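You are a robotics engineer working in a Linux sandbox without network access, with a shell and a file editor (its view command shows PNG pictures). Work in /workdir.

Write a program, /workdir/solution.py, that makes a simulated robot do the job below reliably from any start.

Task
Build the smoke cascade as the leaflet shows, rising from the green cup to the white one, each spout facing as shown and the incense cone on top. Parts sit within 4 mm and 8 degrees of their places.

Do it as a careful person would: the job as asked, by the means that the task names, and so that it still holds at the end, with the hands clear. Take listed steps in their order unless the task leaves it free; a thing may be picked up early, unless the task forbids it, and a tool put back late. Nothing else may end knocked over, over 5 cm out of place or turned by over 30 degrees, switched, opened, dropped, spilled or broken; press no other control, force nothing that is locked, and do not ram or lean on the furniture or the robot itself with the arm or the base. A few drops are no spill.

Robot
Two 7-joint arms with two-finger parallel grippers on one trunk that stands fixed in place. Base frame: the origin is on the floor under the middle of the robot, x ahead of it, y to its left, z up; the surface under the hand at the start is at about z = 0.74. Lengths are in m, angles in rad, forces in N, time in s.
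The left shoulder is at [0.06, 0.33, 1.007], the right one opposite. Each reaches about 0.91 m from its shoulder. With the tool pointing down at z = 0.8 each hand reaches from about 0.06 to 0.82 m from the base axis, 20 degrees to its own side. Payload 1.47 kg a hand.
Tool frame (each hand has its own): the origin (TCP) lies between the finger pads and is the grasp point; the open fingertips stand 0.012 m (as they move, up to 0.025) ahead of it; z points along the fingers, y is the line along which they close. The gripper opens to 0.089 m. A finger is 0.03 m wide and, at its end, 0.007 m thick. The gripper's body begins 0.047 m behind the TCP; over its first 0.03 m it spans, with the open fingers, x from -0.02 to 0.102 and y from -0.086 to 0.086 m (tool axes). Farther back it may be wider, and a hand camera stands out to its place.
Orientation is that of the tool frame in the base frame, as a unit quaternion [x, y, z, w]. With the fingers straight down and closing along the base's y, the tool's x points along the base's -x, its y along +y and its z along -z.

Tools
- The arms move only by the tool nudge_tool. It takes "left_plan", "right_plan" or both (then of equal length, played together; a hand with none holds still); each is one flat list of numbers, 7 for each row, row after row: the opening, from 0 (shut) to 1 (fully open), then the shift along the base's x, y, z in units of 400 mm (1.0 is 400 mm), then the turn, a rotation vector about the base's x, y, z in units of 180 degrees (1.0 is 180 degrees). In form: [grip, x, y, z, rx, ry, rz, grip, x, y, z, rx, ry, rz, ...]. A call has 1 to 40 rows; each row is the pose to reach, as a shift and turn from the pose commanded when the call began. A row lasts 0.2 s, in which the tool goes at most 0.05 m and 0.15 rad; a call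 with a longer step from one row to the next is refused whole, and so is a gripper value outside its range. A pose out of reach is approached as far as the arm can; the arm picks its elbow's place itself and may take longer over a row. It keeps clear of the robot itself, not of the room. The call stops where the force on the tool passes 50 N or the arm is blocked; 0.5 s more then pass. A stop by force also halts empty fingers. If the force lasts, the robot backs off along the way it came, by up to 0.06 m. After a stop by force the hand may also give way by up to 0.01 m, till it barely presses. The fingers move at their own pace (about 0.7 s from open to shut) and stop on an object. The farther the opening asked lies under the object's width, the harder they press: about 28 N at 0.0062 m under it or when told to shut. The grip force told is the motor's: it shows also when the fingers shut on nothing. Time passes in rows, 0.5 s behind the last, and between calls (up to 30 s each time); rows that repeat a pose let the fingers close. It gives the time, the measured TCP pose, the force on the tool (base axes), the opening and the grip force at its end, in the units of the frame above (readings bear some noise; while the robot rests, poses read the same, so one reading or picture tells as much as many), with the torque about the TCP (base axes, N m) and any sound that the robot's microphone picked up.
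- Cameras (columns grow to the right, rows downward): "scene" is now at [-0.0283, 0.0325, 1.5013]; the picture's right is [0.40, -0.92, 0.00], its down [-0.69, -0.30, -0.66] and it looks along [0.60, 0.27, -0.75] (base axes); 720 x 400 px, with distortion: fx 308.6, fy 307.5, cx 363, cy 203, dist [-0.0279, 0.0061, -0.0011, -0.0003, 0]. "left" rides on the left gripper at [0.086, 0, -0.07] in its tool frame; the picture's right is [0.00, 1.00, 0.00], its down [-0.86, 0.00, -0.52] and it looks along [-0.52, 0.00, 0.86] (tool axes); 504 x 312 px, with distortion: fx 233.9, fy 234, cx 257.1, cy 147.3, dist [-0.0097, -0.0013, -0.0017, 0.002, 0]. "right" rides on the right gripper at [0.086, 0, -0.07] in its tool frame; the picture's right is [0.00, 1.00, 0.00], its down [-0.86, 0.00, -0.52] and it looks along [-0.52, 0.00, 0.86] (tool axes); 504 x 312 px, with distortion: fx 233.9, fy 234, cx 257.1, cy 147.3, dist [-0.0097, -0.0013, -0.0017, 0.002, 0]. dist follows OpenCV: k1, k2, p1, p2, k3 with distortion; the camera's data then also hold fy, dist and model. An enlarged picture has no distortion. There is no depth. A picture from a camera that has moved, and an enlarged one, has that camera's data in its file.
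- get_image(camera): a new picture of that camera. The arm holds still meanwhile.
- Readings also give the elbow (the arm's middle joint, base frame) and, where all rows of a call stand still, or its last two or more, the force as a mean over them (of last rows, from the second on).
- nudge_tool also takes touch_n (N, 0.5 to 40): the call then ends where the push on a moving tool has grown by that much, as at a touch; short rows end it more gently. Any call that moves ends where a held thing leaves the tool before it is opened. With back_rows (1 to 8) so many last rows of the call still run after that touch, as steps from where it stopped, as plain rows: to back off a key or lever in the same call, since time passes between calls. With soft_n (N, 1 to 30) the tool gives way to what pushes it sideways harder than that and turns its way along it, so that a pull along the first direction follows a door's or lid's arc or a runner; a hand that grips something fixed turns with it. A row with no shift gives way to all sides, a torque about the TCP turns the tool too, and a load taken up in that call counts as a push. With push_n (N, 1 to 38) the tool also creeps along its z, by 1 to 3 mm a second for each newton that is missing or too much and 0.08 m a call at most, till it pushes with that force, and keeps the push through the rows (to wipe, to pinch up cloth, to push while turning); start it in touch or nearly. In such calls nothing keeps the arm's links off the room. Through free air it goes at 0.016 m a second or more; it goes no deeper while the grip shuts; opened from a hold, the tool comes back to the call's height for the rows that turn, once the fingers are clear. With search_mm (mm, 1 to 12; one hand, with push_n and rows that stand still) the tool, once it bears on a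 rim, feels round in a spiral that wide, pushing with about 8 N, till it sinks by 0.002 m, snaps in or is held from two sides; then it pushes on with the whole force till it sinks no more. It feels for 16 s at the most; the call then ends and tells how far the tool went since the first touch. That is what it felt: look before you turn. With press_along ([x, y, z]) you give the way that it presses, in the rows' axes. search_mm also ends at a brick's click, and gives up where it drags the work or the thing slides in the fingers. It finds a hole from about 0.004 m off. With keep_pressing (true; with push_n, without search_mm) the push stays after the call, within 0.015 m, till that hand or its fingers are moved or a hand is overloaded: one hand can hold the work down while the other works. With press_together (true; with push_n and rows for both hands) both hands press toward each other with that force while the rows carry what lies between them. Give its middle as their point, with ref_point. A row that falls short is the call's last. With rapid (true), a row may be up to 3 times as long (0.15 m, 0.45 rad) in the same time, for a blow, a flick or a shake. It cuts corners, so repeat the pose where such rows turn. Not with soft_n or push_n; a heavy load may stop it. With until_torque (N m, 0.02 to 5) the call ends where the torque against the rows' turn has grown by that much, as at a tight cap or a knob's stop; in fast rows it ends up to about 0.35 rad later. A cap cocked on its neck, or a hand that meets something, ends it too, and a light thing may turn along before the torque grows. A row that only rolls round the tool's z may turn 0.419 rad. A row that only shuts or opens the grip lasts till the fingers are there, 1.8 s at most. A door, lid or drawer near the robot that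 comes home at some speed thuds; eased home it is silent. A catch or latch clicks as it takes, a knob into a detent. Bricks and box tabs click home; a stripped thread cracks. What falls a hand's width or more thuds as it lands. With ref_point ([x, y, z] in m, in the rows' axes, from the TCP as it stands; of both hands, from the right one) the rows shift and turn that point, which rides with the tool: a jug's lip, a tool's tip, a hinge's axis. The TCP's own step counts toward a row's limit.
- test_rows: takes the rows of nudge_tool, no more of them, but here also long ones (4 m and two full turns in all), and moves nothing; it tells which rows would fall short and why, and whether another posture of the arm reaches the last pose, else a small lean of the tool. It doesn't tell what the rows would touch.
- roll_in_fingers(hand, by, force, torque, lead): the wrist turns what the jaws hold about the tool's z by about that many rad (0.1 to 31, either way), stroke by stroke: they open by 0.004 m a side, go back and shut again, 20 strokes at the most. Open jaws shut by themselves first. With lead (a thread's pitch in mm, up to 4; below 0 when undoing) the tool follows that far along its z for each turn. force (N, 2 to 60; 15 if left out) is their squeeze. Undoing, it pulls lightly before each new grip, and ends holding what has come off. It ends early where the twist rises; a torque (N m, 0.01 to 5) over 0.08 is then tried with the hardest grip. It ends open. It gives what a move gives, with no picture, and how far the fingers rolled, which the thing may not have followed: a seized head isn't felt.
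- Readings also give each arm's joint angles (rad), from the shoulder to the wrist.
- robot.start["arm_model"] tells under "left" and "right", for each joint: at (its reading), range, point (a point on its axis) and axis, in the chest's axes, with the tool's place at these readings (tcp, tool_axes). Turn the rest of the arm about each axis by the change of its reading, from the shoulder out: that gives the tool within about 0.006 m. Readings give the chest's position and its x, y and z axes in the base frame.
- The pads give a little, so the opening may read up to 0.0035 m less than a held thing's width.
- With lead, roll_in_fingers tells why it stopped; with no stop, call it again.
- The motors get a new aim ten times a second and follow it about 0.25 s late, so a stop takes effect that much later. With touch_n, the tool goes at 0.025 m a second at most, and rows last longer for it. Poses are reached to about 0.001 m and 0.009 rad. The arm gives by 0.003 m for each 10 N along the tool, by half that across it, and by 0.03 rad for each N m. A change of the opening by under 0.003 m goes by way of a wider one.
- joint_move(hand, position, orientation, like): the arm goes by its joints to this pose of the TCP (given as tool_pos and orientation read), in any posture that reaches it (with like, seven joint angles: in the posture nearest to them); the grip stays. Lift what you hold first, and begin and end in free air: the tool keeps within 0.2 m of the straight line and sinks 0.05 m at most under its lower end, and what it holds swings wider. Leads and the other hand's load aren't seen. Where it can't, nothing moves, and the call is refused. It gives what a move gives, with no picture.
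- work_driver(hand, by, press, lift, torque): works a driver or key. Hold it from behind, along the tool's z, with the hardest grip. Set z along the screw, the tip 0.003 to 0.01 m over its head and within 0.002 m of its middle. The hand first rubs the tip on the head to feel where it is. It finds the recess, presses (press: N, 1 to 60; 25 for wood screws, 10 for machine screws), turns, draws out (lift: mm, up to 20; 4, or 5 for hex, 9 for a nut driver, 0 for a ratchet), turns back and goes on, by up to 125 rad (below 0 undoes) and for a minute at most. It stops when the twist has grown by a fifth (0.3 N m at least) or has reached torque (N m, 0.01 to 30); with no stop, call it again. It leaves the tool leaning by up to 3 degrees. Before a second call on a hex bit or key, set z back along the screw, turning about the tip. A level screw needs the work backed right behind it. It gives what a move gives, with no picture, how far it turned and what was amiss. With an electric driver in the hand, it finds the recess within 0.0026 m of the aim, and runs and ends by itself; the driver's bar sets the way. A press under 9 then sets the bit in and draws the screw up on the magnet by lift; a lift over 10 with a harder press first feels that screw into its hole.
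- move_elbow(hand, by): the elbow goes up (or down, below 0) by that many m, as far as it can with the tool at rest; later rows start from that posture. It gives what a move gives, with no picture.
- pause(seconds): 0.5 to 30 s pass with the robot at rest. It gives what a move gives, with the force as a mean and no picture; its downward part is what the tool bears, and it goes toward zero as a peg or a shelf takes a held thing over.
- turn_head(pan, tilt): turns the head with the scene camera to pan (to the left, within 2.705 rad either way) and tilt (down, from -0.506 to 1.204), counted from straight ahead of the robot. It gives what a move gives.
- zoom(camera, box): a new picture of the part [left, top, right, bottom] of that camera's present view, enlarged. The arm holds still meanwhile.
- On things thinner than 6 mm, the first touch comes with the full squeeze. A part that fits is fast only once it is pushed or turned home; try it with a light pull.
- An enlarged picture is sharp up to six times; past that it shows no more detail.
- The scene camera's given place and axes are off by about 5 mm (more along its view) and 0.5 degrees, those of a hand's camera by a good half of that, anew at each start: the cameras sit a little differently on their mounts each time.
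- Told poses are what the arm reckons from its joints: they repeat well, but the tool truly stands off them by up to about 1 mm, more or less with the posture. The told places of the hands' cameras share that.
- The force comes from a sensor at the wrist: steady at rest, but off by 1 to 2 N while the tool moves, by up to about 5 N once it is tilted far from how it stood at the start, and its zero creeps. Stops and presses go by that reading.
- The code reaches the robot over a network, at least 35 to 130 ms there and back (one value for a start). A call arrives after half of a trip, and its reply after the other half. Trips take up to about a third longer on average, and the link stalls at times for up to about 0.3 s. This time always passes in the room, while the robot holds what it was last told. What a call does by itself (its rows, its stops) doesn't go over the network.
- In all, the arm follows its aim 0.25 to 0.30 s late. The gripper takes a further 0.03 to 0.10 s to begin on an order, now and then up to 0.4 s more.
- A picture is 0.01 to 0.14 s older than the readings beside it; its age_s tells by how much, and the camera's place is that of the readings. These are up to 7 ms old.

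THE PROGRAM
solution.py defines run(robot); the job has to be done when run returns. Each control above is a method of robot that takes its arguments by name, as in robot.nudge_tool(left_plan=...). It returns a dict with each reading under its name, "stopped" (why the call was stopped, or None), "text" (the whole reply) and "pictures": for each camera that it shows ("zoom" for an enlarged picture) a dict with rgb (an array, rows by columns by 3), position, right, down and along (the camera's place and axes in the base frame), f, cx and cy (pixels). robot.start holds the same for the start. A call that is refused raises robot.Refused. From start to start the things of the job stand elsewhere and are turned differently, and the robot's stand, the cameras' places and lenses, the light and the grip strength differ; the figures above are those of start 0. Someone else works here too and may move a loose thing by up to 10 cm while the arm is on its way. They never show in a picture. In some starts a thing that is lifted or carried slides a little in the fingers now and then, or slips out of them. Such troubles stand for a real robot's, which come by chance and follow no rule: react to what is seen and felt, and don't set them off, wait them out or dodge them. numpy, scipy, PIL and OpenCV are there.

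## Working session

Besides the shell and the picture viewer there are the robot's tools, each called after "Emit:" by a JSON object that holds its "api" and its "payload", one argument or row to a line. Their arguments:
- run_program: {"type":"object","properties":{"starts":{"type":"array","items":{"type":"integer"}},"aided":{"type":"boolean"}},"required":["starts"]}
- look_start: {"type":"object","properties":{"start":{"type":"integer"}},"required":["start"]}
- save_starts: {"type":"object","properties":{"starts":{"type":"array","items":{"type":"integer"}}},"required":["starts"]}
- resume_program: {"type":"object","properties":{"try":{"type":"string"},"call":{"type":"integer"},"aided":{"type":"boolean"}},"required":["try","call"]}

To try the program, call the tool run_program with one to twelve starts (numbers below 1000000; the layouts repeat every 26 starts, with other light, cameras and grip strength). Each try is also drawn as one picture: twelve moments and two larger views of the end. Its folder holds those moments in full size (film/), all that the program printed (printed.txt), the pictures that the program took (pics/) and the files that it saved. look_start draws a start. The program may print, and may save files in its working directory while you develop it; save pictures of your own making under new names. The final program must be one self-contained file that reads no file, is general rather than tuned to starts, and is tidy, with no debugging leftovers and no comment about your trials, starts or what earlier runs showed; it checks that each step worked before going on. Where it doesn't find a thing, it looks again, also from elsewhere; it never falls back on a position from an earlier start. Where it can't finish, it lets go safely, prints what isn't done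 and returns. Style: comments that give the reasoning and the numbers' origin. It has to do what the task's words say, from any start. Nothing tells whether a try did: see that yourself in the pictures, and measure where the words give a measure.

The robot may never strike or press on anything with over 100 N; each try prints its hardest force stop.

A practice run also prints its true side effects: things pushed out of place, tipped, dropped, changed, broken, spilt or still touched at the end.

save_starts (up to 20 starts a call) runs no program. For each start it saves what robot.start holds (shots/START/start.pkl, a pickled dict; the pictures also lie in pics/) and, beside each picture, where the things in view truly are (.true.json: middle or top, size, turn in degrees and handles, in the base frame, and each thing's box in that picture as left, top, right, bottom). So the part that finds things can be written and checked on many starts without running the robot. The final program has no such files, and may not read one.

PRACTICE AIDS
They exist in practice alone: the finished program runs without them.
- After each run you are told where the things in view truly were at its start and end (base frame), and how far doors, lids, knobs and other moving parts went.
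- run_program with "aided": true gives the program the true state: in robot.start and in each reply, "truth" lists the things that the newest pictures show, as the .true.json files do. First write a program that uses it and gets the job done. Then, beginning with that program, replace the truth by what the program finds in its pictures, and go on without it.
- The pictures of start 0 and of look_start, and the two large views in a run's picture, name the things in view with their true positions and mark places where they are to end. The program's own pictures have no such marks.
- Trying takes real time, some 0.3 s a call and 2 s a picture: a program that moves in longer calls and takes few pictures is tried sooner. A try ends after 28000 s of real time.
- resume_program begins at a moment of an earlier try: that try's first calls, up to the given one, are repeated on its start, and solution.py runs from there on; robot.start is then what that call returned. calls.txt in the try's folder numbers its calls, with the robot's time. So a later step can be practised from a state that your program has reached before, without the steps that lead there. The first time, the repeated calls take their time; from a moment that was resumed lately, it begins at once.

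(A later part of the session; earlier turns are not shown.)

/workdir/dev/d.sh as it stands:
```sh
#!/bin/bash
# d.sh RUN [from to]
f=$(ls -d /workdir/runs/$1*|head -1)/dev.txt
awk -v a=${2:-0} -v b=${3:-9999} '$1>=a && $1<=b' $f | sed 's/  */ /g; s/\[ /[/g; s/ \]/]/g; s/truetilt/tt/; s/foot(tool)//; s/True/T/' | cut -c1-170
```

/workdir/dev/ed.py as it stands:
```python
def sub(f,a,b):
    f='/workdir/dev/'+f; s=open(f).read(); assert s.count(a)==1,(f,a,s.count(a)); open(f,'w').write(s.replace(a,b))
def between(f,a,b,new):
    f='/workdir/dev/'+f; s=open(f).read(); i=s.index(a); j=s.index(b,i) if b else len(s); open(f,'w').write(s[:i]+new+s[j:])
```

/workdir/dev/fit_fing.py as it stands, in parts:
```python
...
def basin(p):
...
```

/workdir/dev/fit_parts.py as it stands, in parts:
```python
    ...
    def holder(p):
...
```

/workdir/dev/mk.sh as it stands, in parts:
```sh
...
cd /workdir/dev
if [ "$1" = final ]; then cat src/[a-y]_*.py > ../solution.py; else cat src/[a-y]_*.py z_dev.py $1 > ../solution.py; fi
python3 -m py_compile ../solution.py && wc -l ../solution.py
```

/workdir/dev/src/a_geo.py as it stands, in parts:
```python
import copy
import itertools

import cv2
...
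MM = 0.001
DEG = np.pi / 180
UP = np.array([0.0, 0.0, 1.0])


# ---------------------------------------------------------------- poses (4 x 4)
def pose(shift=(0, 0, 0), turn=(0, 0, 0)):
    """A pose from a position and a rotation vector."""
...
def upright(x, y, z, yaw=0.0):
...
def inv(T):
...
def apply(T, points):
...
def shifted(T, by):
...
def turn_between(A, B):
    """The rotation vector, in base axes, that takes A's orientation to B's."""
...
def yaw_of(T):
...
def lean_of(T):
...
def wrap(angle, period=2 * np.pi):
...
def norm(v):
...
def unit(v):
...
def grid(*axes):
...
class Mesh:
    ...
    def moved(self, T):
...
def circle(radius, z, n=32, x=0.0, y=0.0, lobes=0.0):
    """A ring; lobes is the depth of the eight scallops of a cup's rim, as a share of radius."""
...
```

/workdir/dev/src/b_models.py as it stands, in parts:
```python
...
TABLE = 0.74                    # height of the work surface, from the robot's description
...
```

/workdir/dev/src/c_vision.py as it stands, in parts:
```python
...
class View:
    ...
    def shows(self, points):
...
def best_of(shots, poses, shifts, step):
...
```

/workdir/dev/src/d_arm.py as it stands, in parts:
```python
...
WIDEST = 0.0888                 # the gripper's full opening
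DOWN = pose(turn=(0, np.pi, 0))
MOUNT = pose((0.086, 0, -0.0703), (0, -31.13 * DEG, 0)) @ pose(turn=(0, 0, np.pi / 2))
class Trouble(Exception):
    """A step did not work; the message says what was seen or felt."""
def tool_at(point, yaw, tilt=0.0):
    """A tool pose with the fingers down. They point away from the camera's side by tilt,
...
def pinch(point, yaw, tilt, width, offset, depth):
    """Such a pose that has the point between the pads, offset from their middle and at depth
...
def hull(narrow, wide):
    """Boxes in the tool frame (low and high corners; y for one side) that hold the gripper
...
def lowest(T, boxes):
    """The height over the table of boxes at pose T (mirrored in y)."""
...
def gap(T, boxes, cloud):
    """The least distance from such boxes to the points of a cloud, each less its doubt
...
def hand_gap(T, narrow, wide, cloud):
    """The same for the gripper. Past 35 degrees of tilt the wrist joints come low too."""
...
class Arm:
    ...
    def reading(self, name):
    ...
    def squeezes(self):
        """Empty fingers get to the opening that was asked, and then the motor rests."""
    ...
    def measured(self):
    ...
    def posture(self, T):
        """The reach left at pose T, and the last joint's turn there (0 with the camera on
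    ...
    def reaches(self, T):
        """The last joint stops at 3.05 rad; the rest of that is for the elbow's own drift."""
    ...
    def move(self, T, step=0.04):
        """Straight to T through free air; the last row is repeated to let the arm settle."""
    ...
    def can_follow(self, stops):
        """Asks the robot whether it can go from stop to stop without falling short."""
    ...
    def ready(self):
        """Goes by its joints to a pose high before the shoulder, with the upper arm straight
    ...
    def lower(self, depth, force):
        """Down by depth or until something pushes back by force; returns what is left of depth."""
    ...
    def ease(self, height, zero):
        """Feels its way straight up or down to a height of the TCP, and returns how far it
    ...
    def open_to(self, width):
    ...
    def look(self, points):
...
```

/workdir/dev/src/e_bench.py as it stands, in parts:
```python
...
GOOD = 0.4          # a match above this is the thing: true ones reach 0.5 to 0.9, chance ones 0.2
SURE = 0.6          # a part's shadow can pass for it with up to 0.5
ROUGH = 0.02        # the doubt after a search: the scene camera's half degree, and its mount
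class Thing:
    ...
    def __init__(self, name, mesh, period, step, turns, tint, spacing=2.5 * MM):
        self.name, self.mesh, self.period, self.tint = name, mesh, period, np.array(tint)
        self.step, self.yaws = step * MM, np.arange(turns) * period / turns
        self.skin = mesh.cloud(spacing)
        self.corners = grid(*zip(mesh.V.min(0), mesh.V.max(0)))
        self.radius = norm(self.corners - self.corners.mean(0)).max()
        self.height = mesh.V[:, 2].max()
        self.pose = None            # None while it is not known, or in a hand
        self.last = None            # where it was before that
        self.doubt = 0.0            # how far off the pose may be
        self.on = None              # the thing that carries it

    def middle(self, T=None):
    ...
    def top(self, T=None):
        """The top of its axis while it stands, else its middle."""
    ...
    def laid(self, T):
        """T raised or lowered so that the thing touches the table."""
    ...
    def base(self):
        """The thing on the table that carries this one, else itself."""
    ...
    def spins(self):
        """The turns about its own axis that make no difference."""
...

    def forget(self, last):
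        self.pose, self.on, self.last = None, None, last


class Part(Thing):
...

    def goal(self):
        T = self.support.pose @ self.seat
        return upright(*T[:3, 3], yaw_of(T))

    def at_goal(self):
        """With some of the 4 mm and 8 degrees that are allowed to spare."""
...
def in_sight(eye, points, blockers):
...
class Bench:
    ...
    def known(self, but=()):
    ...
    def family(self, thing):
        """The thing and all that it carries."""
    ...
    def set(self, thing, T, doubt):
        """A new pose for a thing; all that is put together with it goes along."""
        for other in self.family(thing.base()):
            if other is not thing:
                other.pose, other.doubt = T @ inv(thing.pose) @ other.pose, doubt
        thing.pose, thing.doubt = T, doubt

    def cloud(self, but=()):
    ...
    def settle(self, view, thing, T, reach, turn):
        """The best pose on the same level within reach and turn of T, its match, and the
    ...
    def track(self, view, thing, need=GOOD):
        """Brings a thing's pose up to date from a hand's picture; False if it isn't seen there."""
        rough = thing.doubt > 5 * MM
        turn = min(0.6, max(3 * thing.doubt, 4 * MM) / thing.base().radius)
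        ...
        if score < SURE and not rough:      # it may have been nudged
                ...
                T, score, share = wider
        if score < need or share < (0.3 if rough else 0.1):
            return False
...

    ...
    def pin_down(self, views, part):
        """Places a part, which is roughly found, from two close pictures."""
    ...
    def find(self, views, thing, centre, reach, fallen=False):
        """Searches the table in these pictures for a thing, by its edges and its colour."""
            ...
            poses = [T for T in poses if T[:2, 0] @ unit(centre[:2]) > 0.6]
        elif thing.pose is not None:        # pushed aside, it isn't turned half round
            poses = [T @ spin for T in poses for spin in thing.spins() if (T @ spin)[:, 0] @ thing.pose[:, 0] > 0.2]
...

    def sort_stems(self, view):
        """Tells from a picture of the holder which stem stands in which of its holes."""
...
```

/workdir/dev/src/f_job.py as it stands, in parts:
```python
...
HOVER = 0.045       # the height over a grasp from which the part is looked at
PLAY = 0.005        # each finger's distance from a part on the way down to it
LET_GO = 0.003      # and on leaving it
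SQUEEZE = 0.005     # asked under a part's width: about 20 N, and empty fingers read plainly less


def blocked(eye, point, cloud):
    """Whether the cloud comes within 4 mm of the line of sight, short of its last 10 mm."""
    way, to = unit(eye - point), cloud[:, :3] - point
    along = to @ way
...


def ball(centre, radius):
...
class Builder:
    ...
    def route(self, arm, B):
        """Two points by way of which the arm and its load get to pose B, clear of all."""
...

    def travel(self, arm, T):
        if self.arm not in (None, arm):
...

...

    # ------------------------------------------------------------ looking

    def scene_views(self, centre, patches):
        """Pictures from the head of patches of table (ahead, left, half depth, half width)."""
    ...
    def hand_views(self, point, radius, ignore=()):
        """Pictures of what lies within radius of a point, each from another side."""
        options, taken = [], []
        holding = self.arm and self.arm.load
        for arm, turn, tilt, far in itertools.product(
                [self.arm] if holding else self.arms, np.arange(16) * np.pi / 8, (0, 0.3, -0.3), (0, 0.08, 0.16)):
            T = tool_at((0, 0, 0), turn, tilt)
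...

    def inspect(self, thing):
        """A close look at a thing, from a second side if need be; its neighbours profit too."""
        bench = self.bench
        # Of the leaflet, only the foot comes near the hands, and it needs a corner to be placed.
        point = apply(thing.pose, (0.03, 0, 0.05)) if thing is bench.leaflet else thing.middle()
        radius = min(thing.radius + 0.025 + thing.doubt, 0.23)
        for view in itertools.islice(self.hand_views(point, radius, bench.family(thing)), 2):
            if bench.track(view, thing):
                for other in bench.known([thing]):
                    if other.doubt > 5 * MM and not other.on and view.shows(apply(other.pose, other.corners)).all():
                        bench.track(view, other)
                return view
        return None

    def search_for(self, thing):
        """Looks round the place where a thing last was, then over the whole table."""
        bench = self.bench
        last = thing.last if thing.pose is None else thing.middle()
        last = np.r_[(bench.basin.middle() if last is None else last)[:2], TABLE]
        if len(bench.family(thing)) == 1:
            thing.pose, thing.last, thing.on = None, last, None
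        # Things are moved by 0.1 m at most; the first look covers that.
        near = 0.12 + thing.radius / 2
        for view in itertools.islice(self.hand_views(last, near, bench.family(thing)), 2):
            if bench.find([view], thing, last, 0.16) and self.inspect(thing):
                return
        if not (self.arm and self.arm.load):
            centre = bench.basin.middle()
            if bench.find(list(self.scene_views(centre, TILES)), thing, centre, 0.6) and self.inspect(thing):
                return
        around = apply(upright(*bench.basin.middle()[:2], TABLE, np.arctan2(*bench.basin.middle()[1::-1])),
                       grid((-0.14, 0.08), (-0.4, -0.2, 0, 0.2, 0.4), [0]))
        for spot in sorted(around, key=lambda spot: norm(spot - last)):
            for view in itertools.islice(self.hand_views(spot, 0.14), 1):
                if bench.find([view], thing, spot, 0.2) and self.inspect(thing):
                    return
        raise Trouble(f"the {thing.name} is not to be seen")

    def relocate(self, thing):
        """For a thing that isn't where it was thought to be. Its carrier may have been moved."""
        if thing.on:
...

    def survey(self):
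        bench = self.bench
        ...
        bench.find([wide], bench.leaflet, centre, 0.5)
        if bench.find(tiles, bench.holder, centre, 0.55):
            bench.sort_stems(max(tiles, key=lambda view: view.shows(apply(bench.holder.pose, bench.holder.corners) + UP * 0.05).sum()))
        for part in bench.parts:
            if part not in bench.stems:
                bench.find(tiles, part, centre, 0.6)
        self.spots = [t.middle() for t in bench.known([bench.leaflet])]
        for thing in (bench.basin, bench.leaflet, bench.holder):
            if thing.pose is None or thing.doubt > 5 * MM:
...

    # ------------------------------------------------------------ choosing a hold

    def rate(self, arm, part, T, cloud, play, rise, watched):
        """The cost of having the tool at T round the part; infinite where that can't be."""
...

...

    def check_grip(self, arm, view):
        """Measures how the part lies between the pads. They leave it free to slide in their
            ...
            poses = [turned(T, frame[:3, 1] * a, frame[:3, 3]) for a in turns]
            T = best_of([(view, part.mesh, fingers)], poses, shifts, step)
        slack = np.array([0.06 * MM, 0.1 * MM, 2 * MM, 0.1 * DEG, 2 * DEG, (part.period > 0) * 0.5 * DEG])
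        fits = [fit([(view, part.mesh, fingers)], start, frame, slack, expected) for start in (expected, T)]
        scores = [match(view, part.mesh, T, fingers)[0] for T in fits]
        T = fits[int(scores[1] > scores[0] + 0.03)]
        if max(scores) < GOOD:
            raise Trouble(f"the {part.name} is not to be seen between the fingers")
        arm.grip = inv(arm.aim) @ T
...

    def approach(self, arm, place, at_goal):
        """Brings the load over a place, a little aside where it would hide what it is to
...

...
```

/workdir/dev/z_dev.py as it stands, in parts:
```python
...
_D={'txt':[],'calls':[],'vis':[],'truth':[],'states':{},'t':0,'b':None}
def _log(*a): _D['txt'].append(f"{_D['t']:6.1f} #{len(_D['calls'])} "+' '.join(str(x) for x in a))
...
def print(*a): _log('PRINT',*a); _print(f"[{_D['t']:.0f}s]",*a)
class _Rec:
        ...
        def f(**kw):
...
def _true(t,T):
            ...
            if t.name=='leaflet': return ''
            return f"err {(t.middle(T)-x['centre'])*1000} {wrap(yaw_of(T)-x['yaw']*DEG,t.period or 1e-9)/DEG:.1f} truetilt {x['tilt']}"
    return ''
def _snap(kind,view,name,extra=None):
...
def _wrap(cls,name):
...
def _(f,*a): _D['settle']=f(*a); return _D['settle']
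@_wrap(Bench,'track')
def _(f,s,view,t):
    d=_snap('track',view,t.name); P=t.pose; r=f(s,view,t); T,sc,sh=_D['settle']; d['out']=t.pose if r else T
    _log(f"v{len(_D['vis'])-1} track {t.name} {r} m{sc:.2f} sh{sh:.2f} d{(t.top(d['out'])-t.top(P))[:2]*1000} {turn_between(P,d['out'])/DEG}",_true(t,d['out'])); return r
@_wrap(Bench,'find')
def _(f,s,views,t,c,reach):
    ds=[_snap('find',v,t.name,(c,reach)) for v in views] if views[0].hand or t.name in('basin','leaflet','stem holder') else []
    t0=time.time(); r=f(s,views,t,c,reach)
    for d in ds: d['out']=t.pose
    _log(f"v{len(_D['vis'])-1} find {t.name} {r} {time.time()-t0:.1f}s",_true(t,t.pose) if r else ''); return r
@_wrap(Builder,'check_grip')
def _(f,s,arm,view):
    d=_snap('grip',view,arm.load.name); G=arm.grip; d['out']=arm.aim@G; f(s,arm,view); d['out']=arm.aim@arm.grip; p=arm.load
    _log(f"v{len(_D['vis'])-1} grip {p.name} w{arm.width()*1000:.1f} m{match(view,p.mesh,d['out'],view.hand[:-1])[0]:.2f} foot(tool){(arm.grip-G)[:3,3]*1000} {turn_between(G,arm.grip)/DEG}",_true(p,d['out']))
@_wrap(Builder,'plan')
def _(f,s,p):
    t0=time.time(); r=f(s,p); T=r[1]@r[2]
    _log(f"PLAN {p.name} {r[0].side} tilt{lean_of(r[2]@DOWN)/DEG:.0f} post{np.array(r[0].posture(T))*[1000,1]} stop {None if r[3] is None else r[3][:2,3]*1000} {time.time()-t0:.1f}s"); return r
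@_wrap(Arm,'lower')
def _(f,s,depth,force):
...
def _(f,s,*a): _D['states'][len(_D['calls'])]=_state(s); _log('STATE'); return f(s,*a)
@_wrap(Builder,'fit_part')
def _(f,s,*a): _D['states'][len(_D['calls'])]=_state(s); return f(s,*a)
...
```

```bash
cd /workdir/dev; python3 - <<'E'
from ed import *
sub('z_dev.py',"{(t.middle(T)-x['centre'])*1000}","{(apply(T,t.corners.mean(0))-x['centre'])*1000}")
sub('src/e_bench.py','share < (0.3 if rough else 0.1)','share < (0.25 if rough else 0.1)')
sub('src/e_bench.py','elif thing.pose is not None:        #','elif thing.pose is not None and not fallen:     #')
sub('src/e_bench.py','''        thing.pose, thing.doubt = T, doubt
''','''        thing.pose, thing.doubt, thing.last = T, doubt, thing.middle(T)
''')
sub('src/e_bench.py',"self.last = None            # where it was before that","self.last = None            # where its middle was last known to be")
sub('src/e_bench.py','''
    def forget(self, last):
        self.pose, self.on, self.last = None, None, last
''','')
sub('src/f_job.py','''

def blocked(eye''','''
# Patches (ahead, left, half depth, half width) that cover the table round the basin.
TILES = [(x, y, 0.16, 0.28) for x in (-0.13, 0.15) for y in (-0.25, 0.25)]


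def blocked(eye''')
between('src/f_job.py','    def travel(self','    # ------------------------------------------------------------ looking','''    def go(self, arm, T):
        for stop in self.route(arm, T) + [T]:
            if norm((stop - arm.aim)[:3, 3]) > 0.5 * MM or norm(turn_between(stop, arm.aim)) > 0.3 * DEG:
                arm.move(stop)

    def use(self, arm, afresh=False):
        """Makes this the arm at work. One whose first joint nears its stop starts afresh."""
        if afresh or self.arm is not arm or abs(arm.reading("joint angles")[0]) > 2.2:
            self.park()
            self.arm = arm
            arm.ready()

    def travel(self, arm, T):
        self.use(arm)
        self.go(arm, T)

    def park(self):
        if self.arm:
            self.go(self.arm, self.arm.rest)
            self.arm = None

    def load(self):
        return self.arm and self.arm.load

''')
sub('src/f_job.py','''        holding = self.arm and self.arm.load
''','')
sub('src/f_job.py','[self.arm] if holding else self.arms','[self.arm] if self.load() else self.arms')
between('src/f_job.py','    def inspect(self','    def survey(self','''    def inspect(self, thing):
        """A close look at a thing, from a second side if need be; its neighbours profit too."""
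        bench = self.bench
        point, radius = thing.middle(), thing.radius + 0.025 + thing.doubt
        if thing is bench.leaflet:  # it is too big for a picture, so its nearer corner is taken
            point = min(apply(thing.pose, [(0.02, 0.14, 0.04), (0.02, -0.14, 0.04)]),
                        key=lambda corner: min(norm(corner - arm.shoulder) for arm in self.arms))
            radius = 0.16
        for view in itertools.islice(self.hand_views(point, radius, bench.family(thing)), 2):
            if bench.track(view, thing, SURE if thing in bench.parts and not thing.on else GOOD):
                for other in bench.known([thing]):
                    if (other.doubt > 5 * MM and not other.on
                            and view.shows(apply(other.pose, other.corners)).all()):
                        bench.track(view, other, SURE)
                return True
        return False

    def examine(self, part):
        """Close looks from two sides at a part that may lie any way, and on anything."""
        bench, views = self.bench, []
        for view in itertools.islice(self.hand_views(part.middle(), part.radius + 0.03, [part]), 2):
            views.append(view)
            if norm((part.middle() - bench.basin.middle())[:2]) < 0.12:
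                bench.track(view, bench.basin, SURE)
        return len(views) == 2 and bench.pin_down(views, part)

    def search_for(self, thing):
        """Looks round the place where a thing last was, then over the whole table."""
        bench = self.bench
        centre = bench.basin.middle() * [1, 1, 0] + UP * TABLE
        last = centre if thing.last is None else np.r_[thing.last[:2], TABLE]
        thing.on, thing.doubt, is_part = None, ROUGH, thing in bench.parts

        def found(views, spot, reach):
            return (bench.find(list(views), thing, spot, reach, fallen=is_part)
                    and (self.examine(thing) if is_part else self.inspect(thing)))

        # A thing is pushed aside by 0.1 m at most, and a fallen one seldom bounces farther.
        for view in itertools.islice(self.hand_views(last, 0.12 + thing.radius / 2, bench.family(thing)), 3):
            if found([view], last, 0.18):
                return
        if not self.load() and found(self.scene_views(centre, TILES), centre, 0.6):
            return
        spots = grid((-0.14, 0.08), (-0.4, -0.2, 0, 0.2, 0.4), [0])
        for spot in sorted(apply(upright(*centre, np.arctan2(centre[1], centre[0])), spots),
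                           key=lambda spot: norm(spot - last)):
            if found(itertools.islice(self.hand_views(spot, 0.14), 1), spot, 0.2):
                return
        raise Trouble(f"the {thing.name} is not to be seen")

    def relocate(self, thing):
        """For a thing that may not be where it was thought to be."""
        if thing.on:                # its carrier may have been moved
            self.relocate(thing.base())
        elif (thing in self.bench.parts and thing.last is not None
              and norm((thing.last - thing.middle(thing.goal()))[:2]) < 0.03):
            thing.pose = thing.goal()       # it may be in its place, or half in
            if self.examine(thing):
                return
            thing.pose = None
        if thing.pose is None or lean_of(thing.pose) > 0 or not self.inspect(thing):
            self.search_for(thing)

''')
sub('src/f_job.py','lean_of(thing.pose) > 0 or','lean_of(thing.pose) > DEG or')
between('src/f_job.py','        for thing in (bench.basin, bench.leaflet','    # ------------------------------------------------------------ choosing','''        self.relocate(bench.basin)
        if bench.leaflet.pose is None:
            with contextlib.suppress(Trouble):      # it is only wanted as an obstacle
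                self.search_for(bench.leaflet)
        elif bench.leaflet.doubt > 5 * MM:
            self.inspect(bench.leaflet)
        if not sorted_ or bench.holder.doubt > 5 * MM:
            self.relocate(bench.holder)
        if not sorted_:
            views = self.hand_views(bench.holder.middle() + UP * 0.04, 0.13, bench.family(bench.holder))
            any(bench.sort_stems(view) for view in itertools.islice(views, 3))

''')
between('src/f_job.py','        if bench.find(tiles, bench.holder','        for part in bench.parts:\n            if part not in','''        sorted_ = bench.find(tiles, bench.holder, centre, 0.55) and bench.sort_stems(max(
            tiles, key=lambda view: view.shows(apply(bench.holder.pose, bench.holder.skin) + UP * 0.05).sum()))
''')
between('src/f_job.py','    def rate(self','    def check_grip','''    def rate(self, arm, T, width, play, rise, watched, cloud):
        """The cost of having the tool at T, and rise above it; infinite where that can't be."""
        if not (arm.reaches(T) and arm.reaches(shifted(T, UP * rise))):
            return np.inf
        room, height = hand_gap(T, width, width + 2 * play, cloud)
        if min(room, height - MM) < 0:
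            return np.inf
        reach, roll = arm.posture(T)
        hidden = blocked(apply(T, MOUNT[:3, 3]) + UP * rise, watched, cloud)
        return (3 * max(0, 1 - reach / 0.05) + 6 * max(0, abs(roll) - 2.1) ** 2
                + 0.1 * abs(roll - arm.posture(arm.aim)[1]) + 5 * max(0, 1 - room / (3 * MM)) + 4 * hidden)

    def best_spin(self, arm, part, place, hold, cloud, at_goal):
        """Of the part's equivalent poses at a place, the best for this hold: (cost, pose)."""
        play, rise = (LET_GO, part.entry + 0.02) if at_goal else (PLAY, HOVER)
        watched = apply(place, UP * (part.entry + 2 * MM)) if at_goal else part.top(place)
        return min(((self.rate(arm, place @ spin @ hold, part.width, play, rise, watched, cloud), place @ spin)
                    for spin in part.spins()), key=first)

    def plan_move(self, part, source, target, to_goal):
        """The best plan that takes a standing part from source to target."""
        cloud, best = self.bench.cloud([part]), Plan(np.inf, *[None] * 5)
        clouds = [cloud[norm((cloud[:, :3] - T[:3, 3])[:, :2]) < 0.25] for T in (source, target)]
        for (cost, hold), arm in itertools.product(part.holds, self.arms):
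            cost += 0.5 * (arm is not self.arm)
            if cost < best.cost:
                here, start = self.best_spin(arm, part, source, hold, clouds[0], False)
                if cost + here < best.cost:
                    there, end = self.best_spin(arm, part, target, hold, clouds[1], to_goal)
                    plan = Plan(cost + here + there, arm, start, hold, part.width, None if to_goal else end)
                    best = min(best, plan, key=first)
        return best

    def free_spots(self, part):
        """Open places on the table, first those that suit both arms. The table is convex,
        so all between two known spots is on it."""
        cloud = self.bench.cloud([part])[::5, :2]
        spots = {tuple(np.round((a + (b - a) * t)[:2] / 0.04) * 0.04)
                 for a in self.spots for b in self.spots for t in (0, 0.25, 0.5)}
        spots = [s for s in map(np.array, spots) if norm(cloud - s).min() > max(part.radius, 0.03) + 0.025]
        return sorted(spots, key=lambda s: max(norm(s - arm.shoulder[:2]) for arm in self.arms))

    def plan(self, part):
        """For a standing part. Where no good hold serves all the way, it gets a stopover on
        the table from which another one does."""
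        best = self.plan_move(part, part.pose, part.goal(), True)
        if best.cost > 8:
            for spot, yaw in itertools.product(self.free_spots(part)[:4], part.yaws):
                stopover = upright(*spot, TABLE, yaw)
                rest = 4 + self.plan_move(part, stopover, part.goal(), True).cost
                if rest < best.cost:
                    plan = self.plan_move(part, part.pose, stopover, False)
                    best = min(best, plan._replace(cost=plan.cost + rest), key=first)
        if best.cost == np.inf:
            raise Trouble(f"no hold on the {part.name} is free and in reach")
        return best

    def best_place(self, arm, part, hold, width, T, spots, cloud):
        """Where on the table to put a part that leans as at pose T: (cost, pose). One that
        will still lie has its top toward the robot, since it is next taken from there."""
        options = [(np.inf, None)]
        for (rank, spot), turn in itertools.product(enumerate(spots), np.arange(12) * np.pi / 6):
            place = upright(0, 0, 0, turn) @ T
            place = part.laid(shifted(place, np.r_[spot, 0] - part.middle(place)))
            cost = 0.1 * rank + 3 * (place[:2, 2] @ unit(spot) + 1) * (lean_of(place) > 1)
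            if cost < min(options, key=first)[0]:
                options.append((cost + self.rate(arm, place @ hold, width, PLAY, HOVER, part.top(place), cloud),
                                place))
        return min(options, key=first)

    def plan_turn(self, part):
        """For a fallen part: a hold, and a place to put it down standing or nearer to that."""
        cloud, spots, plans = self.bench.cloud([part]), self.free_spots(part)[:12], []
        for cost, start, hold, width, end in sorted(part.turns(), key=first):
            if len(plans) > 7 and cost > plans[7].cost:
                break
            T = start @ hold
            if all(hand_gap(shifted(T, UP * up), width, width + 2 * PLAY, cloud)[0] > 0 for up in (0.015, 0.03)):
                for arm in self.arms:
                    here = self.rate(arm, T, width, PLAY, HOVER, part.middle(), cloud)
                    if here < np.inf:
                        there, place = self.best_place(arm, part, hold, width, end, spots, cloud)
                        plans += [Plan(cost + here + there, arm, start, hold, width, place)] * (place is not None)
                plans.sort(key=first)
        # At these tilts the simple rule for the reach is less sure, so the robot is asked.
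        for plan in plans[:20]:
            self.use(plan.arm)
            ends = plan.start @ plan.hold, plan.place @ plan.hold
            if plan.arm.can_follow([shifted(T, UP * up) for T in ends for up in (0.07, 0, 0.07)]):
                return plan
        raise Trouble(f"the {part.name} lies where no hold on it is free and in reach")

    # ------------------------------------------------------------ handling

    def pick(self, part, plan):
        """Takes a part up; False if a last look shows that it isn't as the plan has it."""
        bench, (_, arm, start, hold, width, _) = self.bench, plan
        stands = lean_of(start) < DEG
        if abs(arm.opening - width - 2 * PLAY) > MM:
            arm.open_to(width + 2 * PLAY)
        self.travel(arm, shifted(start @ hold, UP * HOVER))
        part.pose = start
        view = arm.look(ball(part.top() - UP * 0.012 * stands, 0.045 if stands else part.radius + 0.02))
        # Two pictures have placed a fallen part better than this slanting one could.
        if not (bench.track(view, part) if stands else bench.settle(view, part, start, 4 * MM, 0.05)[1] > 0.3):
            part.doubt = ROUGH
            return False
        faced = bench.faced(view, part, part.pose)
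        if faced is not None:
            part.pose = faced
        if norm(part.top() - part.top(start)) > 6 * MM or norm(turn_between(start, part.pose)) > 0.15:
            return False
        grasp = part.pose @ hold
        arm.move(shifted(grasp, UP * 0.025))
        left = arm.lower(0.025, 4)
        if left > 1.5 * MM:
            raise Trouble(f"the hand met something on its way down to the {part.name}")
        # A fallen part may settle between the pads into a narrower width.
        for times in (1,) if stands else (1, 2, 3):
            if not arm.squeezes():
                arm.open_to(max(width - times * SQUEEZE, 0))
        if not arm.squeezes() or arm.width() > width + (2.5 if stands else 6) * MM:
            shut = arm.width()
            arm.open_to(width + 2 * PLAY)
            raise Trouble(f"the fingers shut to {shut / MM:.1f} mm on the {part.name}")
        arm.load, arm.grip = part, inv(shifted(grasp, UP * left)) @ part.pose
        part.pose = part.on = None
        arm.move(shifted(arm.aim, UP * 0.028), 0.008)   # slowly, out of a hole 20 mm deep at most
        return True

''')
sub('src/f_job.py','''            T = best_of([(view, part.mesh, fingers)], poses, shifts, step)
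        slack = np.array([0.06 * MM, 0.1 * MM, 2 * MM, 0.1 * DEG, 2 * DEG, (part.period > 0) * 0.5 * DEG])
''','''            T = best_of([(view, part.mesh, fingers)], poses, shifts, step)
            if part in self.bench.cups:     # a slanting pad may miss a scallop, and the cup turns
                poses = [T @ upright(0, 0, 0, a * turn) for a in np.linspace(-0.8, 0.8, 9)]
                T = best_of([(view, part.mesh, fingers)], poses, shifts, step)
        spin = 3 if part in self.bench.cups else 0.5 * (part.period > 0)
        slack = np.array([0.06 * MM, 0.1 * MM, 2 * MM, 0.1 * DEG, 2 * DEG, spin * DEG])
''')
between('src/f_job.py','    def approach(self',None,'''    def approach(self, arm):
        """Brings the load over its place, a little aside where it would hide what it is to
        enter; returns the turn about the part's axis that was chosen."""
        part, cloud = arm.load, self.bench.cloud()
        cost, T = self.best_spin(arm, part, part.goal(), inv(arm.grip), cloud, True)
        tool, options = T @ inv(arm.grip), []
        mouth = apply(part.goal(), circle(5, part.entry / MM, 4) * MM)
        back = unit(tool[:3, 0] * [-1, -1, 0])
        for up, aside in itertools.product((0.012, 0.02, 0.03, 0.045, 0.06), (0, 0.012, 0.025, 0.04)):
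            over = shifted(tool, UP * (part.entry + up) + back * aside)
            if arm.reaches(over) and arm.room(over, cloud)[0] > (4 * MM if aside else -1):
                seen = in_sight(apply(over, MOUNT[:3, 3]), mouth, [(part.mesh, over @ arm.grip)])
                options.append((up + aside + 0.03 * (~seen).sum(), over))
        if cost == np.inf or not options:
            raise Trouble(f"the {part.name} can't be put in place as it is held")
        self.travel(arm, min(options, key=first)[1])
        return inv(part.goal()) @ T

    def insert(self, arm):
        """Fits the load to its support and lets go. It is home when it meets resistance at the
        right height; after any other end the hand backs off and looks again."""
        part, bench = arm.load, self.bench
        # A picture is least sure along its line of sight, so further tries feel along that.
        offsets, looked_round = [0, 0, 2, -2, 3.5, -3.5], False
        for _ in range(10):
            spin = self.approach(arm)
            mouth, before = apply(part.goal(), UP * part.entry), arm.aim @ arm.grip
            view = arm.look(np.vstack([ball(mouth, 0.032), apply(before, part.corners * 1.2)]))
            self.check_grip(arm, view)
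            if not (bench.track(view, part.support) or looked_round):
                self.relocate(part.support)
                looked_round = True
                if self.next_part() is not part:
                    return
                continue
            if (norm(apply(part.goal(), UP * part.entry) - mouth) > 5 * MM
                    or norm(turn_between(before, arm.aim @ arm.grip)) > 0.06):
                continue
            sideways = unit(arm.aim[:3, 0] * [1, 1, 0]) * offsets.pop(0) * MM
            home = shifted(part.goal() @ spin @ inv(arm.grip), sideways)
            arm.move(shifted(home, UP * (part.entry + 0.008)), 0.015)
            arm.move(shifted(home, UP * (part.entry + 0.002)), 0.015)
            zero = np.array(arm.reading("wrist_force"))
            if abs(arm.ease(home[2, 3], zero)) < 2.5 * MM and self.seated(arm):
                self.release(arm, part.goal() @ spin, LET_GO)
                return self.check_place(part, arm.look(ball(part.top() - UP * 0.012, 0.045)))
            if arm.ease(home[2, 3] + part.entry + 0.003, zero) > MM:
                self.release(arm, arm.aim @ arm.grip, LET_GO)
                raise Trouble(f"the {part.name} sticks")
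            if not offsets:
                break
        raise Trouble(f"the {part.name} does not go home")

    def seated(self, arm):
        """Whether the load, still held, stands straight and deep enough; a part that has
        given way between the pads lets the hand sink just as well."""
        part, grip = arm.load, arm.grip
        arm.move(shifted(arm.aim, UP * (arm.measured()[2, 3] - arm.aim[2, 3])))
        view = arm.look(apply(arm.aim @ grip, part.corners * 1.3))
        view.hand.insert(0, (part.support.mesh, part.support.pose))
        self.check_grip(arm, view)
        off, arm.grip = inv(part.goal()) @ arm.aim @ arm.grip, grip
        return lean_of(off) < 8 * DEG and abs(off[2, 3]) < 4 * MM

    def check_place(self, part, view):
        """A part counts as fitted once a picture shows it in its place, out of the hand."""
        bench = self.bench
        bench.track(view, bench.basin if part in bench.cups else part.support)
        part.pose = part.goal()
        if not (bench.track(view, part) and part.at_goal()):
            raise Trouble(f"the {part.name} is not seen in its place")
        part.pose, part.on = part.goal(), part.support

    def set_down(self, arm, place):
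        """Puts the load on the table by touch, since it may have slid in the fingers."""
        part = arm.load
        self.travel(arm, shifted(place @ inv(arm.grip), UP * 0.02))
        arm.lower(0.03, 3)
        if lean_of(place) < (part.rights + 5) * DEG:
            place = upright(*place[:2, 3], TABLE, yaw_of(place))
        self.release(arm, place, PLAY)
        part.doubt = ROUGH

    def put_away(self, arm):
        """Puts the load down on a free spot, standing if it hangs about upright."""
        part, T = arm.load, arm.aim @ arm.grip
        if lean_of(T) < 25 * DEG:
            T = upright(0, 0, 0, yaw_of(T))
        _, place = self.best_place(arm, part, inv(arm.grip), arm.width(), T, self.free_spots(part),
                                   self.bench.cloud())
        if place is None:
            raise Trouble(f"there is no room to put the {part.name} down")
        self.set_down(arm, place)

    def release(self, arm, T, play):
        part, arm.load = arm.load, None
        self.bench.set(part, T, MM)
        arm.open_to(arm.width() + 2 * play)
        arm.move(shifted(arm.aim, UP * HOVER), 0.012)

    # ------------------------------------------------------------ step by step

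    def next_part(self):
        return next((part for part in self.bench.parts if part.on is not part.support), None)

    def advance(self, part):
        """Does the next thing for a part, by where it is now."""
        if self.load() is part and lean_of(self.arm.aim @ self.arm.grip) < 25 * DEG:
            self.insert(self.arm)
        elif self.load():
            self.put_away(self.arm)
        elif part.pose is None or part.doubt > 5 * MM:
            self.relocate(part)
        elif part.at_goal():
            part.pose, part.on = part.goal(), part.support
        else:
            plan = self.plan(part) if lean_of(part.pose) < DEG else self.plan_turn(part)
            if self.pick(part, plan) and plan.place is not None:
                self.set_down(plan.arm, plan.place)

    def recover(self, part, again):
        """After a step that failed. A part that is still held gets one more try, with the
        arm in a fresh posture, and after that a new hold."""
        arm = self.arm
        if not self.load():
            part.doubt = ROUGH
        elif not arm.squeezes():
            arm.load.last, arm.load = arm.load.middle(arm.aim @ arm.grip), None
        else:
            self.use(arm, afresh=True)
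            if again:
                self.put_away(arm)

    def build(self):
        failures, failed = collections.Counter(), False
        # A part takes two or three steps; the rest is for mishaps.
        for _ in range(100):
            part = self.next_part()
            if part is None:
                return
            try:
                if failed:
                    failed = False
                    self.recover(part, failures[part] > 1)
                self.advance(part)
            except (Trouble, self.robot.Refused) as trouble:
                failures[part], failed = failures[part] + 1, True
                if failures[part] > 6:
                    raise
                print(f"Trying again: {trouble}.")
        raise Trouble("it takes too many steps")

    def wind_up(self):
        """Leaves the hands empty and clear of the work."""
        arm = self.arm
        if self.load() and arm.squeezes():
            with contextlib.suppress(Trouble, self.robot.Refused):
                self.put_away(arm)
        if self.load() and arm.squeezes():      # then onto whatever is under it
            with contextlib.suppress(Trouble, self.robot.Refused):
                any(arm.lower(0.1, 3) > 3 * MM for _ in range(4))
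                self.release(arm, arm.aim @ arm.grip, LET_GO)
        self.park()


def run(robot):
    builder = Builder(robot)
    for stage in (lambda: (builder.survey(), builder.build()), builder.wind_up):
        try:
            stage()
        except (Trouble, robot.Refused) as trouble:
            print(f"Stopped: {trouble}.")
    left = [part.name for part in builder.bench.parts if part.on is not part.support]
    print(f"Not fitted: {', '.join(left)}." if left else "The smoke cascade is built.")
''')
sub('src/f_job.py','''

def blocked(eye''','''
# The part is at pose start, the tool takes it at start @ hold, and place is where on the
# table it is put down again (None if it goes to its goal).
Plan = collections.namedtuple("Plan", "cost arm start hold width place")


def blocked(eye''')
sub('src/a_geo.py','import copy\nimport itertools\n','import collections\nimport contextlib\nimport copy\nimport itertools\nimport operator\n')
sub('src/a_geo.py','UP = np.array([0.0, 0.0, 1.0])\n','UP = np.array([0.0, 0.0, 1.0])\nfirst = operator.itemgetter(0)\n')
sub('src/e_bench.py','''    def goal(self):''','''    def turns(self):
        """Ways to take the fallen part and turn it about the level closing line, as (cost, its
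        pose, hold, width, its pose after the turn). The tool tilts by up to 48 degrees at either
        end, so one turn stands up a part that lies; one that is upside down is first laid on
        its side, and one that can't be reached for a turn is only moved."""
        is_stem, steep = self.period == np.pi / 2, abs(self.pose[2, 2]) > 0.94
        ends = {(abs(lean) / 4, lean) for lean in self.rights * np.linspace(-1, 1, 5)}
        if lean_of(self.pose) > 105 * DEG:
            ends |= {(20 + abs(lean) / 10, lean) for lean in (-100, -85, 85, 100)}
        pads = sorted((abs(offset) / 6 + (12 - depth) / 4, offset * MM, depth * MM)
                      for offset in (0, 6, -6, 10, -10, 12.5, -12.5) for depth in (12, 7, 4))
        axis = self.pose[:, 0 if steep else 2]
        yaws = np.arctan2(axis[1], axis[0]) + np.arange(0, 6.28, np.pi / ((2 if is_stem else 8) if steep else 1))
        starts = [self.pose] + [self.pose @ pose(UP * self.height, (np.pi, 0, 0))] * is_stem
        for start, yaw, (low, high) in itertools.product(starts, yaws, self.bands):
            ahead, aside = upright(0, 0, 0, yaw)[:3, :2].T
            own = np.column_stack([apply(start, self.skin), np.zeros(len(self.skin))])
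            centre = apply(start, UP * (low + high) / 2)
            across = (own[(self.skin[:, 2] > low) & (self.skin[:, 2] < high), :3] - centre) @ aside
            centre, width = centre + aside * (across.max() + across.min()) / 2, np.ptp(across)
            slant, boxes = np.arctan2(start[:3, 2] @ ahead, start[2, 2]), hull(width, width + 2 * PLAY)
            for tilt, (cost, lean) in itertools.product(np.arange(-48, 49, 6) * DEG, ends | {(45, slant / DEG)}):
                last = tilt + wrap(slant - lean * DEG)
                cost += (tilt ** 2 + last ** 2) * 2 - 100 * (centre[2] - TABLE)
                for pad, offset, depth in pads if abs(last) < 48.5 * DEG else ():
                    T = pinch(centre, yaw, tilt, width, offset, depth)
                    if lowest(T, boxes) > MM:
                        hold = inv(start) @ T
                        end = self.laid(tool_at((0, 0, 0), 0, last) @ inv(hold))
                        if lowest(end @ hold, boxes) > MM and gap(T, boxes, own)[0] > -1.2 * MM:
                            yield cost + pad, start, hold, width, end
                            break

    def goal(self):''')
sub('src/f_job.py','''PLAY = 0.005        # each finger's distance from a part on the way down to it
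LET_GO = 0.003      # and on leaving it
SQUEEZE = 0.005     # asked under a part's width: about 20 N, and empty fingers read plainly less
''','')
sub('src/d_arm.py','''DOWN = pose''','''PLAY = 0.005                    # each finger's distance from a part on the way down to it
LET_GO = 0.003                  # and on leaving it in the cascade, where room is short
SQUEEZE = 0.005                 # asked under a part's width: about 20 N
DOWN = pose''')
# ---- dev logger
between('z_dev.py',"@_wrap(Bench,'track')","@_wrap(Builder,'check_grip')",'''@_wrap(Bench,'track')
def _(f,s,view,t,*a):
    d=_snap('track',view,t.name); P=t.pose; r=f(s,view,t,*a); T,sc,sh=_D['settle']; d['out']=t.pose if r else T
    _log(f"v{len(_D['vis'])-1} track {t.name} {r} m{sc:.2f} sh{sh:.2f} d{(t.top(d['out'])-t.top(P))[:2]*1000} {turn_between(P,d['out'])[2]/DEG:.1f}",_true(t,d['out'])); return r
@_wrap(Bench,'find')
def _(f,s,views,t,c,reach,**k):
    ds=[_snap('find',v,t.name,(c,reach)) for v in views] if k or t.name in('basin','leaflet','stem holder') else []
    t0=time.time(); r=f(s,views,t,c,reach,**k)
    for d in ds: d['out']=t.pose if r else None
    _log(f"v{len(_D['vis'])-1} find {t.name} {r} {time.time()-t0:.1f}s",f"lean{lean_of(t.pose)/DEG:.0f} "+_true(t,t.pose) if r else ''); return r
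@_wrap(Bench,'tumble')
def _(f,*a): r=f(*a); _D.setdefault('tumbles',[]).append(r); return r
@_wrap(Bench,'pin_down')
def _(f,s,views,t):
    ds=[_snap('pin',v,t.name) for v in views]; t0=time.time(); _D['tumbles']=[]; r=f(s,views,t); T=t.pose if r else max(_D['tumbles'],key=lambda x:x[1])[0]
    for d in ds: d['out']=T
    _log(f"v{len(_D['vis'])-2} pin {t.name} {r} {time.time()-t0:.1f}s lean{lean_of(T)/DEG:.0f} up{(T-t.laid(T))[2,3]*1000:.1f}",_true(t,T),' '.join(f'{lean_of(P)/DEG:.0f}:{m:.2f}' for P,m in _D['tumbles'])); return r
''')
between('z_dev.py',"@_wrap(Builder,'plan')","@_wrap(Arm,'lower')",'''def _plan(f,s,p):
    t0=time.time(); r=f(s,p); T=r.start@r.hold; tl=lambda T:round(np.arcsin(-T[2,0])/DEG)
    _log(f"PLAN {p.name} {r.arm.side} c{r.cost:.1f} w{r.width*1000:.0f} tilt{tl(T)} post{np.array(r.arm.posture(T))*[1000,1]}",'' if r.place is None else f"-> {r.place[:2,3]*1000} tilt{tl(r.place@r.hold)} lean{lean_of(r.place)/DEG:.0f}",f"{time.time()-t0:.1f}s"); return r
_wrap(Builder,'plan')(_plan); _wrap(Builder,'plan_turn')(_plan)
@_wrap(Arm,'can_follow')
def _(f,s,stops):
    r=f(s,stops)
    if not r: _log('CANT',s.side,_D['calls'][-1][2]['text'][:150])
    return r
''')
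sub('z_dev.py',"@_wrap(Builder,'fit_part')","@_wrap(Builder,'advance')")
E
cat > x4.py <<'E'
# resume from a logged state: RES maps the call number to a run
def _resume(robot,run,call):
    st=pickle.load(open(f'/workdir/runs/{run}/log.pkl','rb'))['states']; st=st[max(k for k in st if k<=call)]
    robot.start={**st['arms'][0]['reply'],**robot.start,'pictures':st['cams'],'head pan, tilt':[0,0]}
    b=Builder(robot); N={t.name:t for t in b.bench.things}
    for n,(P,d,on,last) in st['things'].items(): N[n].pose,N[n].doubt,N[n].on,N[n].last=P,d,on and N[on],last
    b.spots=st['spots']
    for a,s in zip(b.arms,st['arms']):
        a.__dict__.update(s); a.load=s['load'] and N[s['load']]
        if st['arm']==a.side: b.arm=a
    return b
E
cat > x5.py <<'E'
def _run(robot):
    b=_resume(robot,'021_start38',139); p=b.next_part(); b.recover(p,False)
    for _ in range(12):
        if b.next_part() is p: b.advance(p)
E
./mk.sh "x4.py x5.py"; tail -3 ../runs/021_start38/calls.txt | cut -c1-100
```

```text
1745 ../solution.py
137 206.5 s nudge_tool
138 209.1 s nudge_tool
139 212.8 s pause
```

Emit:
{"api": "resume_program", "payload": {
  "try": "021_start38",
  "call": 139,
  "aided": true
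}}

```text
start 38: the program ran to its end; ended at 217 s after 1 calls; force stops 0; side effects: cascade yellow is still touched; picture: runs/023_start38/film.png
truly, at the start (base frame, m): black basin middle [0.554, 0.107, 0.753], turned -150.0 degrees; shortest stem middle [0.673, 0.326, 0.773], turned -87.0 degrees; green spouted cup middle [0.638, -0.225, 0.756], turned -13.0 degrees; short stem middle [0.669, 0.418, 0.785], turned -87.0 degrees; yellow spouted cup middle [0.542, 0.342, 0.756], turned 75.0 degrees; long stem middle [0.675, 0.28, 0.797], turned -87.0 degrees; blue spouted cup middle [0.543, -0.294, 0.756], turned -128.0 degrees; longest stem middle [0.671, 0.372, 0.809], turned -87.0 degrees; white spouted cup middle [0.502, 0.461, 0.756], turned 50.0 degrees; brass cone collar middle [0.509, -0.167, 0.753], turned 0.0 degrees; incense cone middle [0.707, -0.037, 0.758], turned 84.0 degrees; stem holder middle [0.672, 0.349, 0.752], turned -87.0 degrees; leaflet middle [0.844, 0.216, 0.873], turned -89.0 degrees
truly, at the end (base frame, m): black basin middle [0.554, 0.107, 0.753], turned -150.0 degrees; green spouted cup middle [0.503, 0.105, 0.803], turned 122.0 degrees; short stem middle [0.545, 0.122, 0.785], turned -150.0 degrees; yellow spouted cup middle [0.564, 0.097, 0.981], turned -142.0 degrees; long stem middle [0.675, 0.28, 0.797], turned -87.0 degrees; blue spouted cup middle [0.543, -0.294, 0.756], turned -128.0 degrees; longest stem middle [0.671, 0.372, 0.809], turned -87.0 degrees; white spouted cup middle [0.502, 0.461, 0.756], turned 50.0 degrees; brass cone collar middle [0.509, -0.167, 0.753], turned 0.0 degrees; incense cone middle [0.707, -0.037, 0.758], turned 84.0 degrees; leaflet middle [0.844,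 0.216, 0.873], turned -89.0 degrees; stem holder middle [0.672, 0.349, 0.752], turned -87.0 degrees
^^^^^^^
  File "solution.py", line 1153, in travel
    self.go(arm, T)
    ~~~~~~~^^^^^^^^
  File "solution.py", line 1142, in go
    arm.move(stop)
    ~~~~~~~~^^^^^^
  File "solution.py", line 1666, in <lambda>
    f=getattr(cls,name); setattr(cls,name,lambda *a,**k:g(f,*a,**k))
                                                        ~^^^^^^^^^^
  File "solution.py", line 1717, in _
    try: f(s,T,*a)
         ~^^^^^^^^
  File "solution.py", line 616, in move
    raise Trouble(f"the {self.side} arm: {self.reply['stopped'] or 'it fell short'}")
<run_path>.Trouble: the left arm: it fell short
```

```bash
cd /workdir/dev; ./d.sh 023
```

```text
 0.0 #0 STATE
 217.0 #1 MOVEFAIL [571.1 229.6 961.7 -176.5 35.1 0.] [568.5 99. 1005.2 -157.4 -86.6 0.4] [-0.12, 0.349, 0.665, 1.564, -0.22, 1.311, 1.578] (np.float64(0.1605415353993766
 217.0 #1 Traceback (most recent call last):
 217.0 #1 real 3
```

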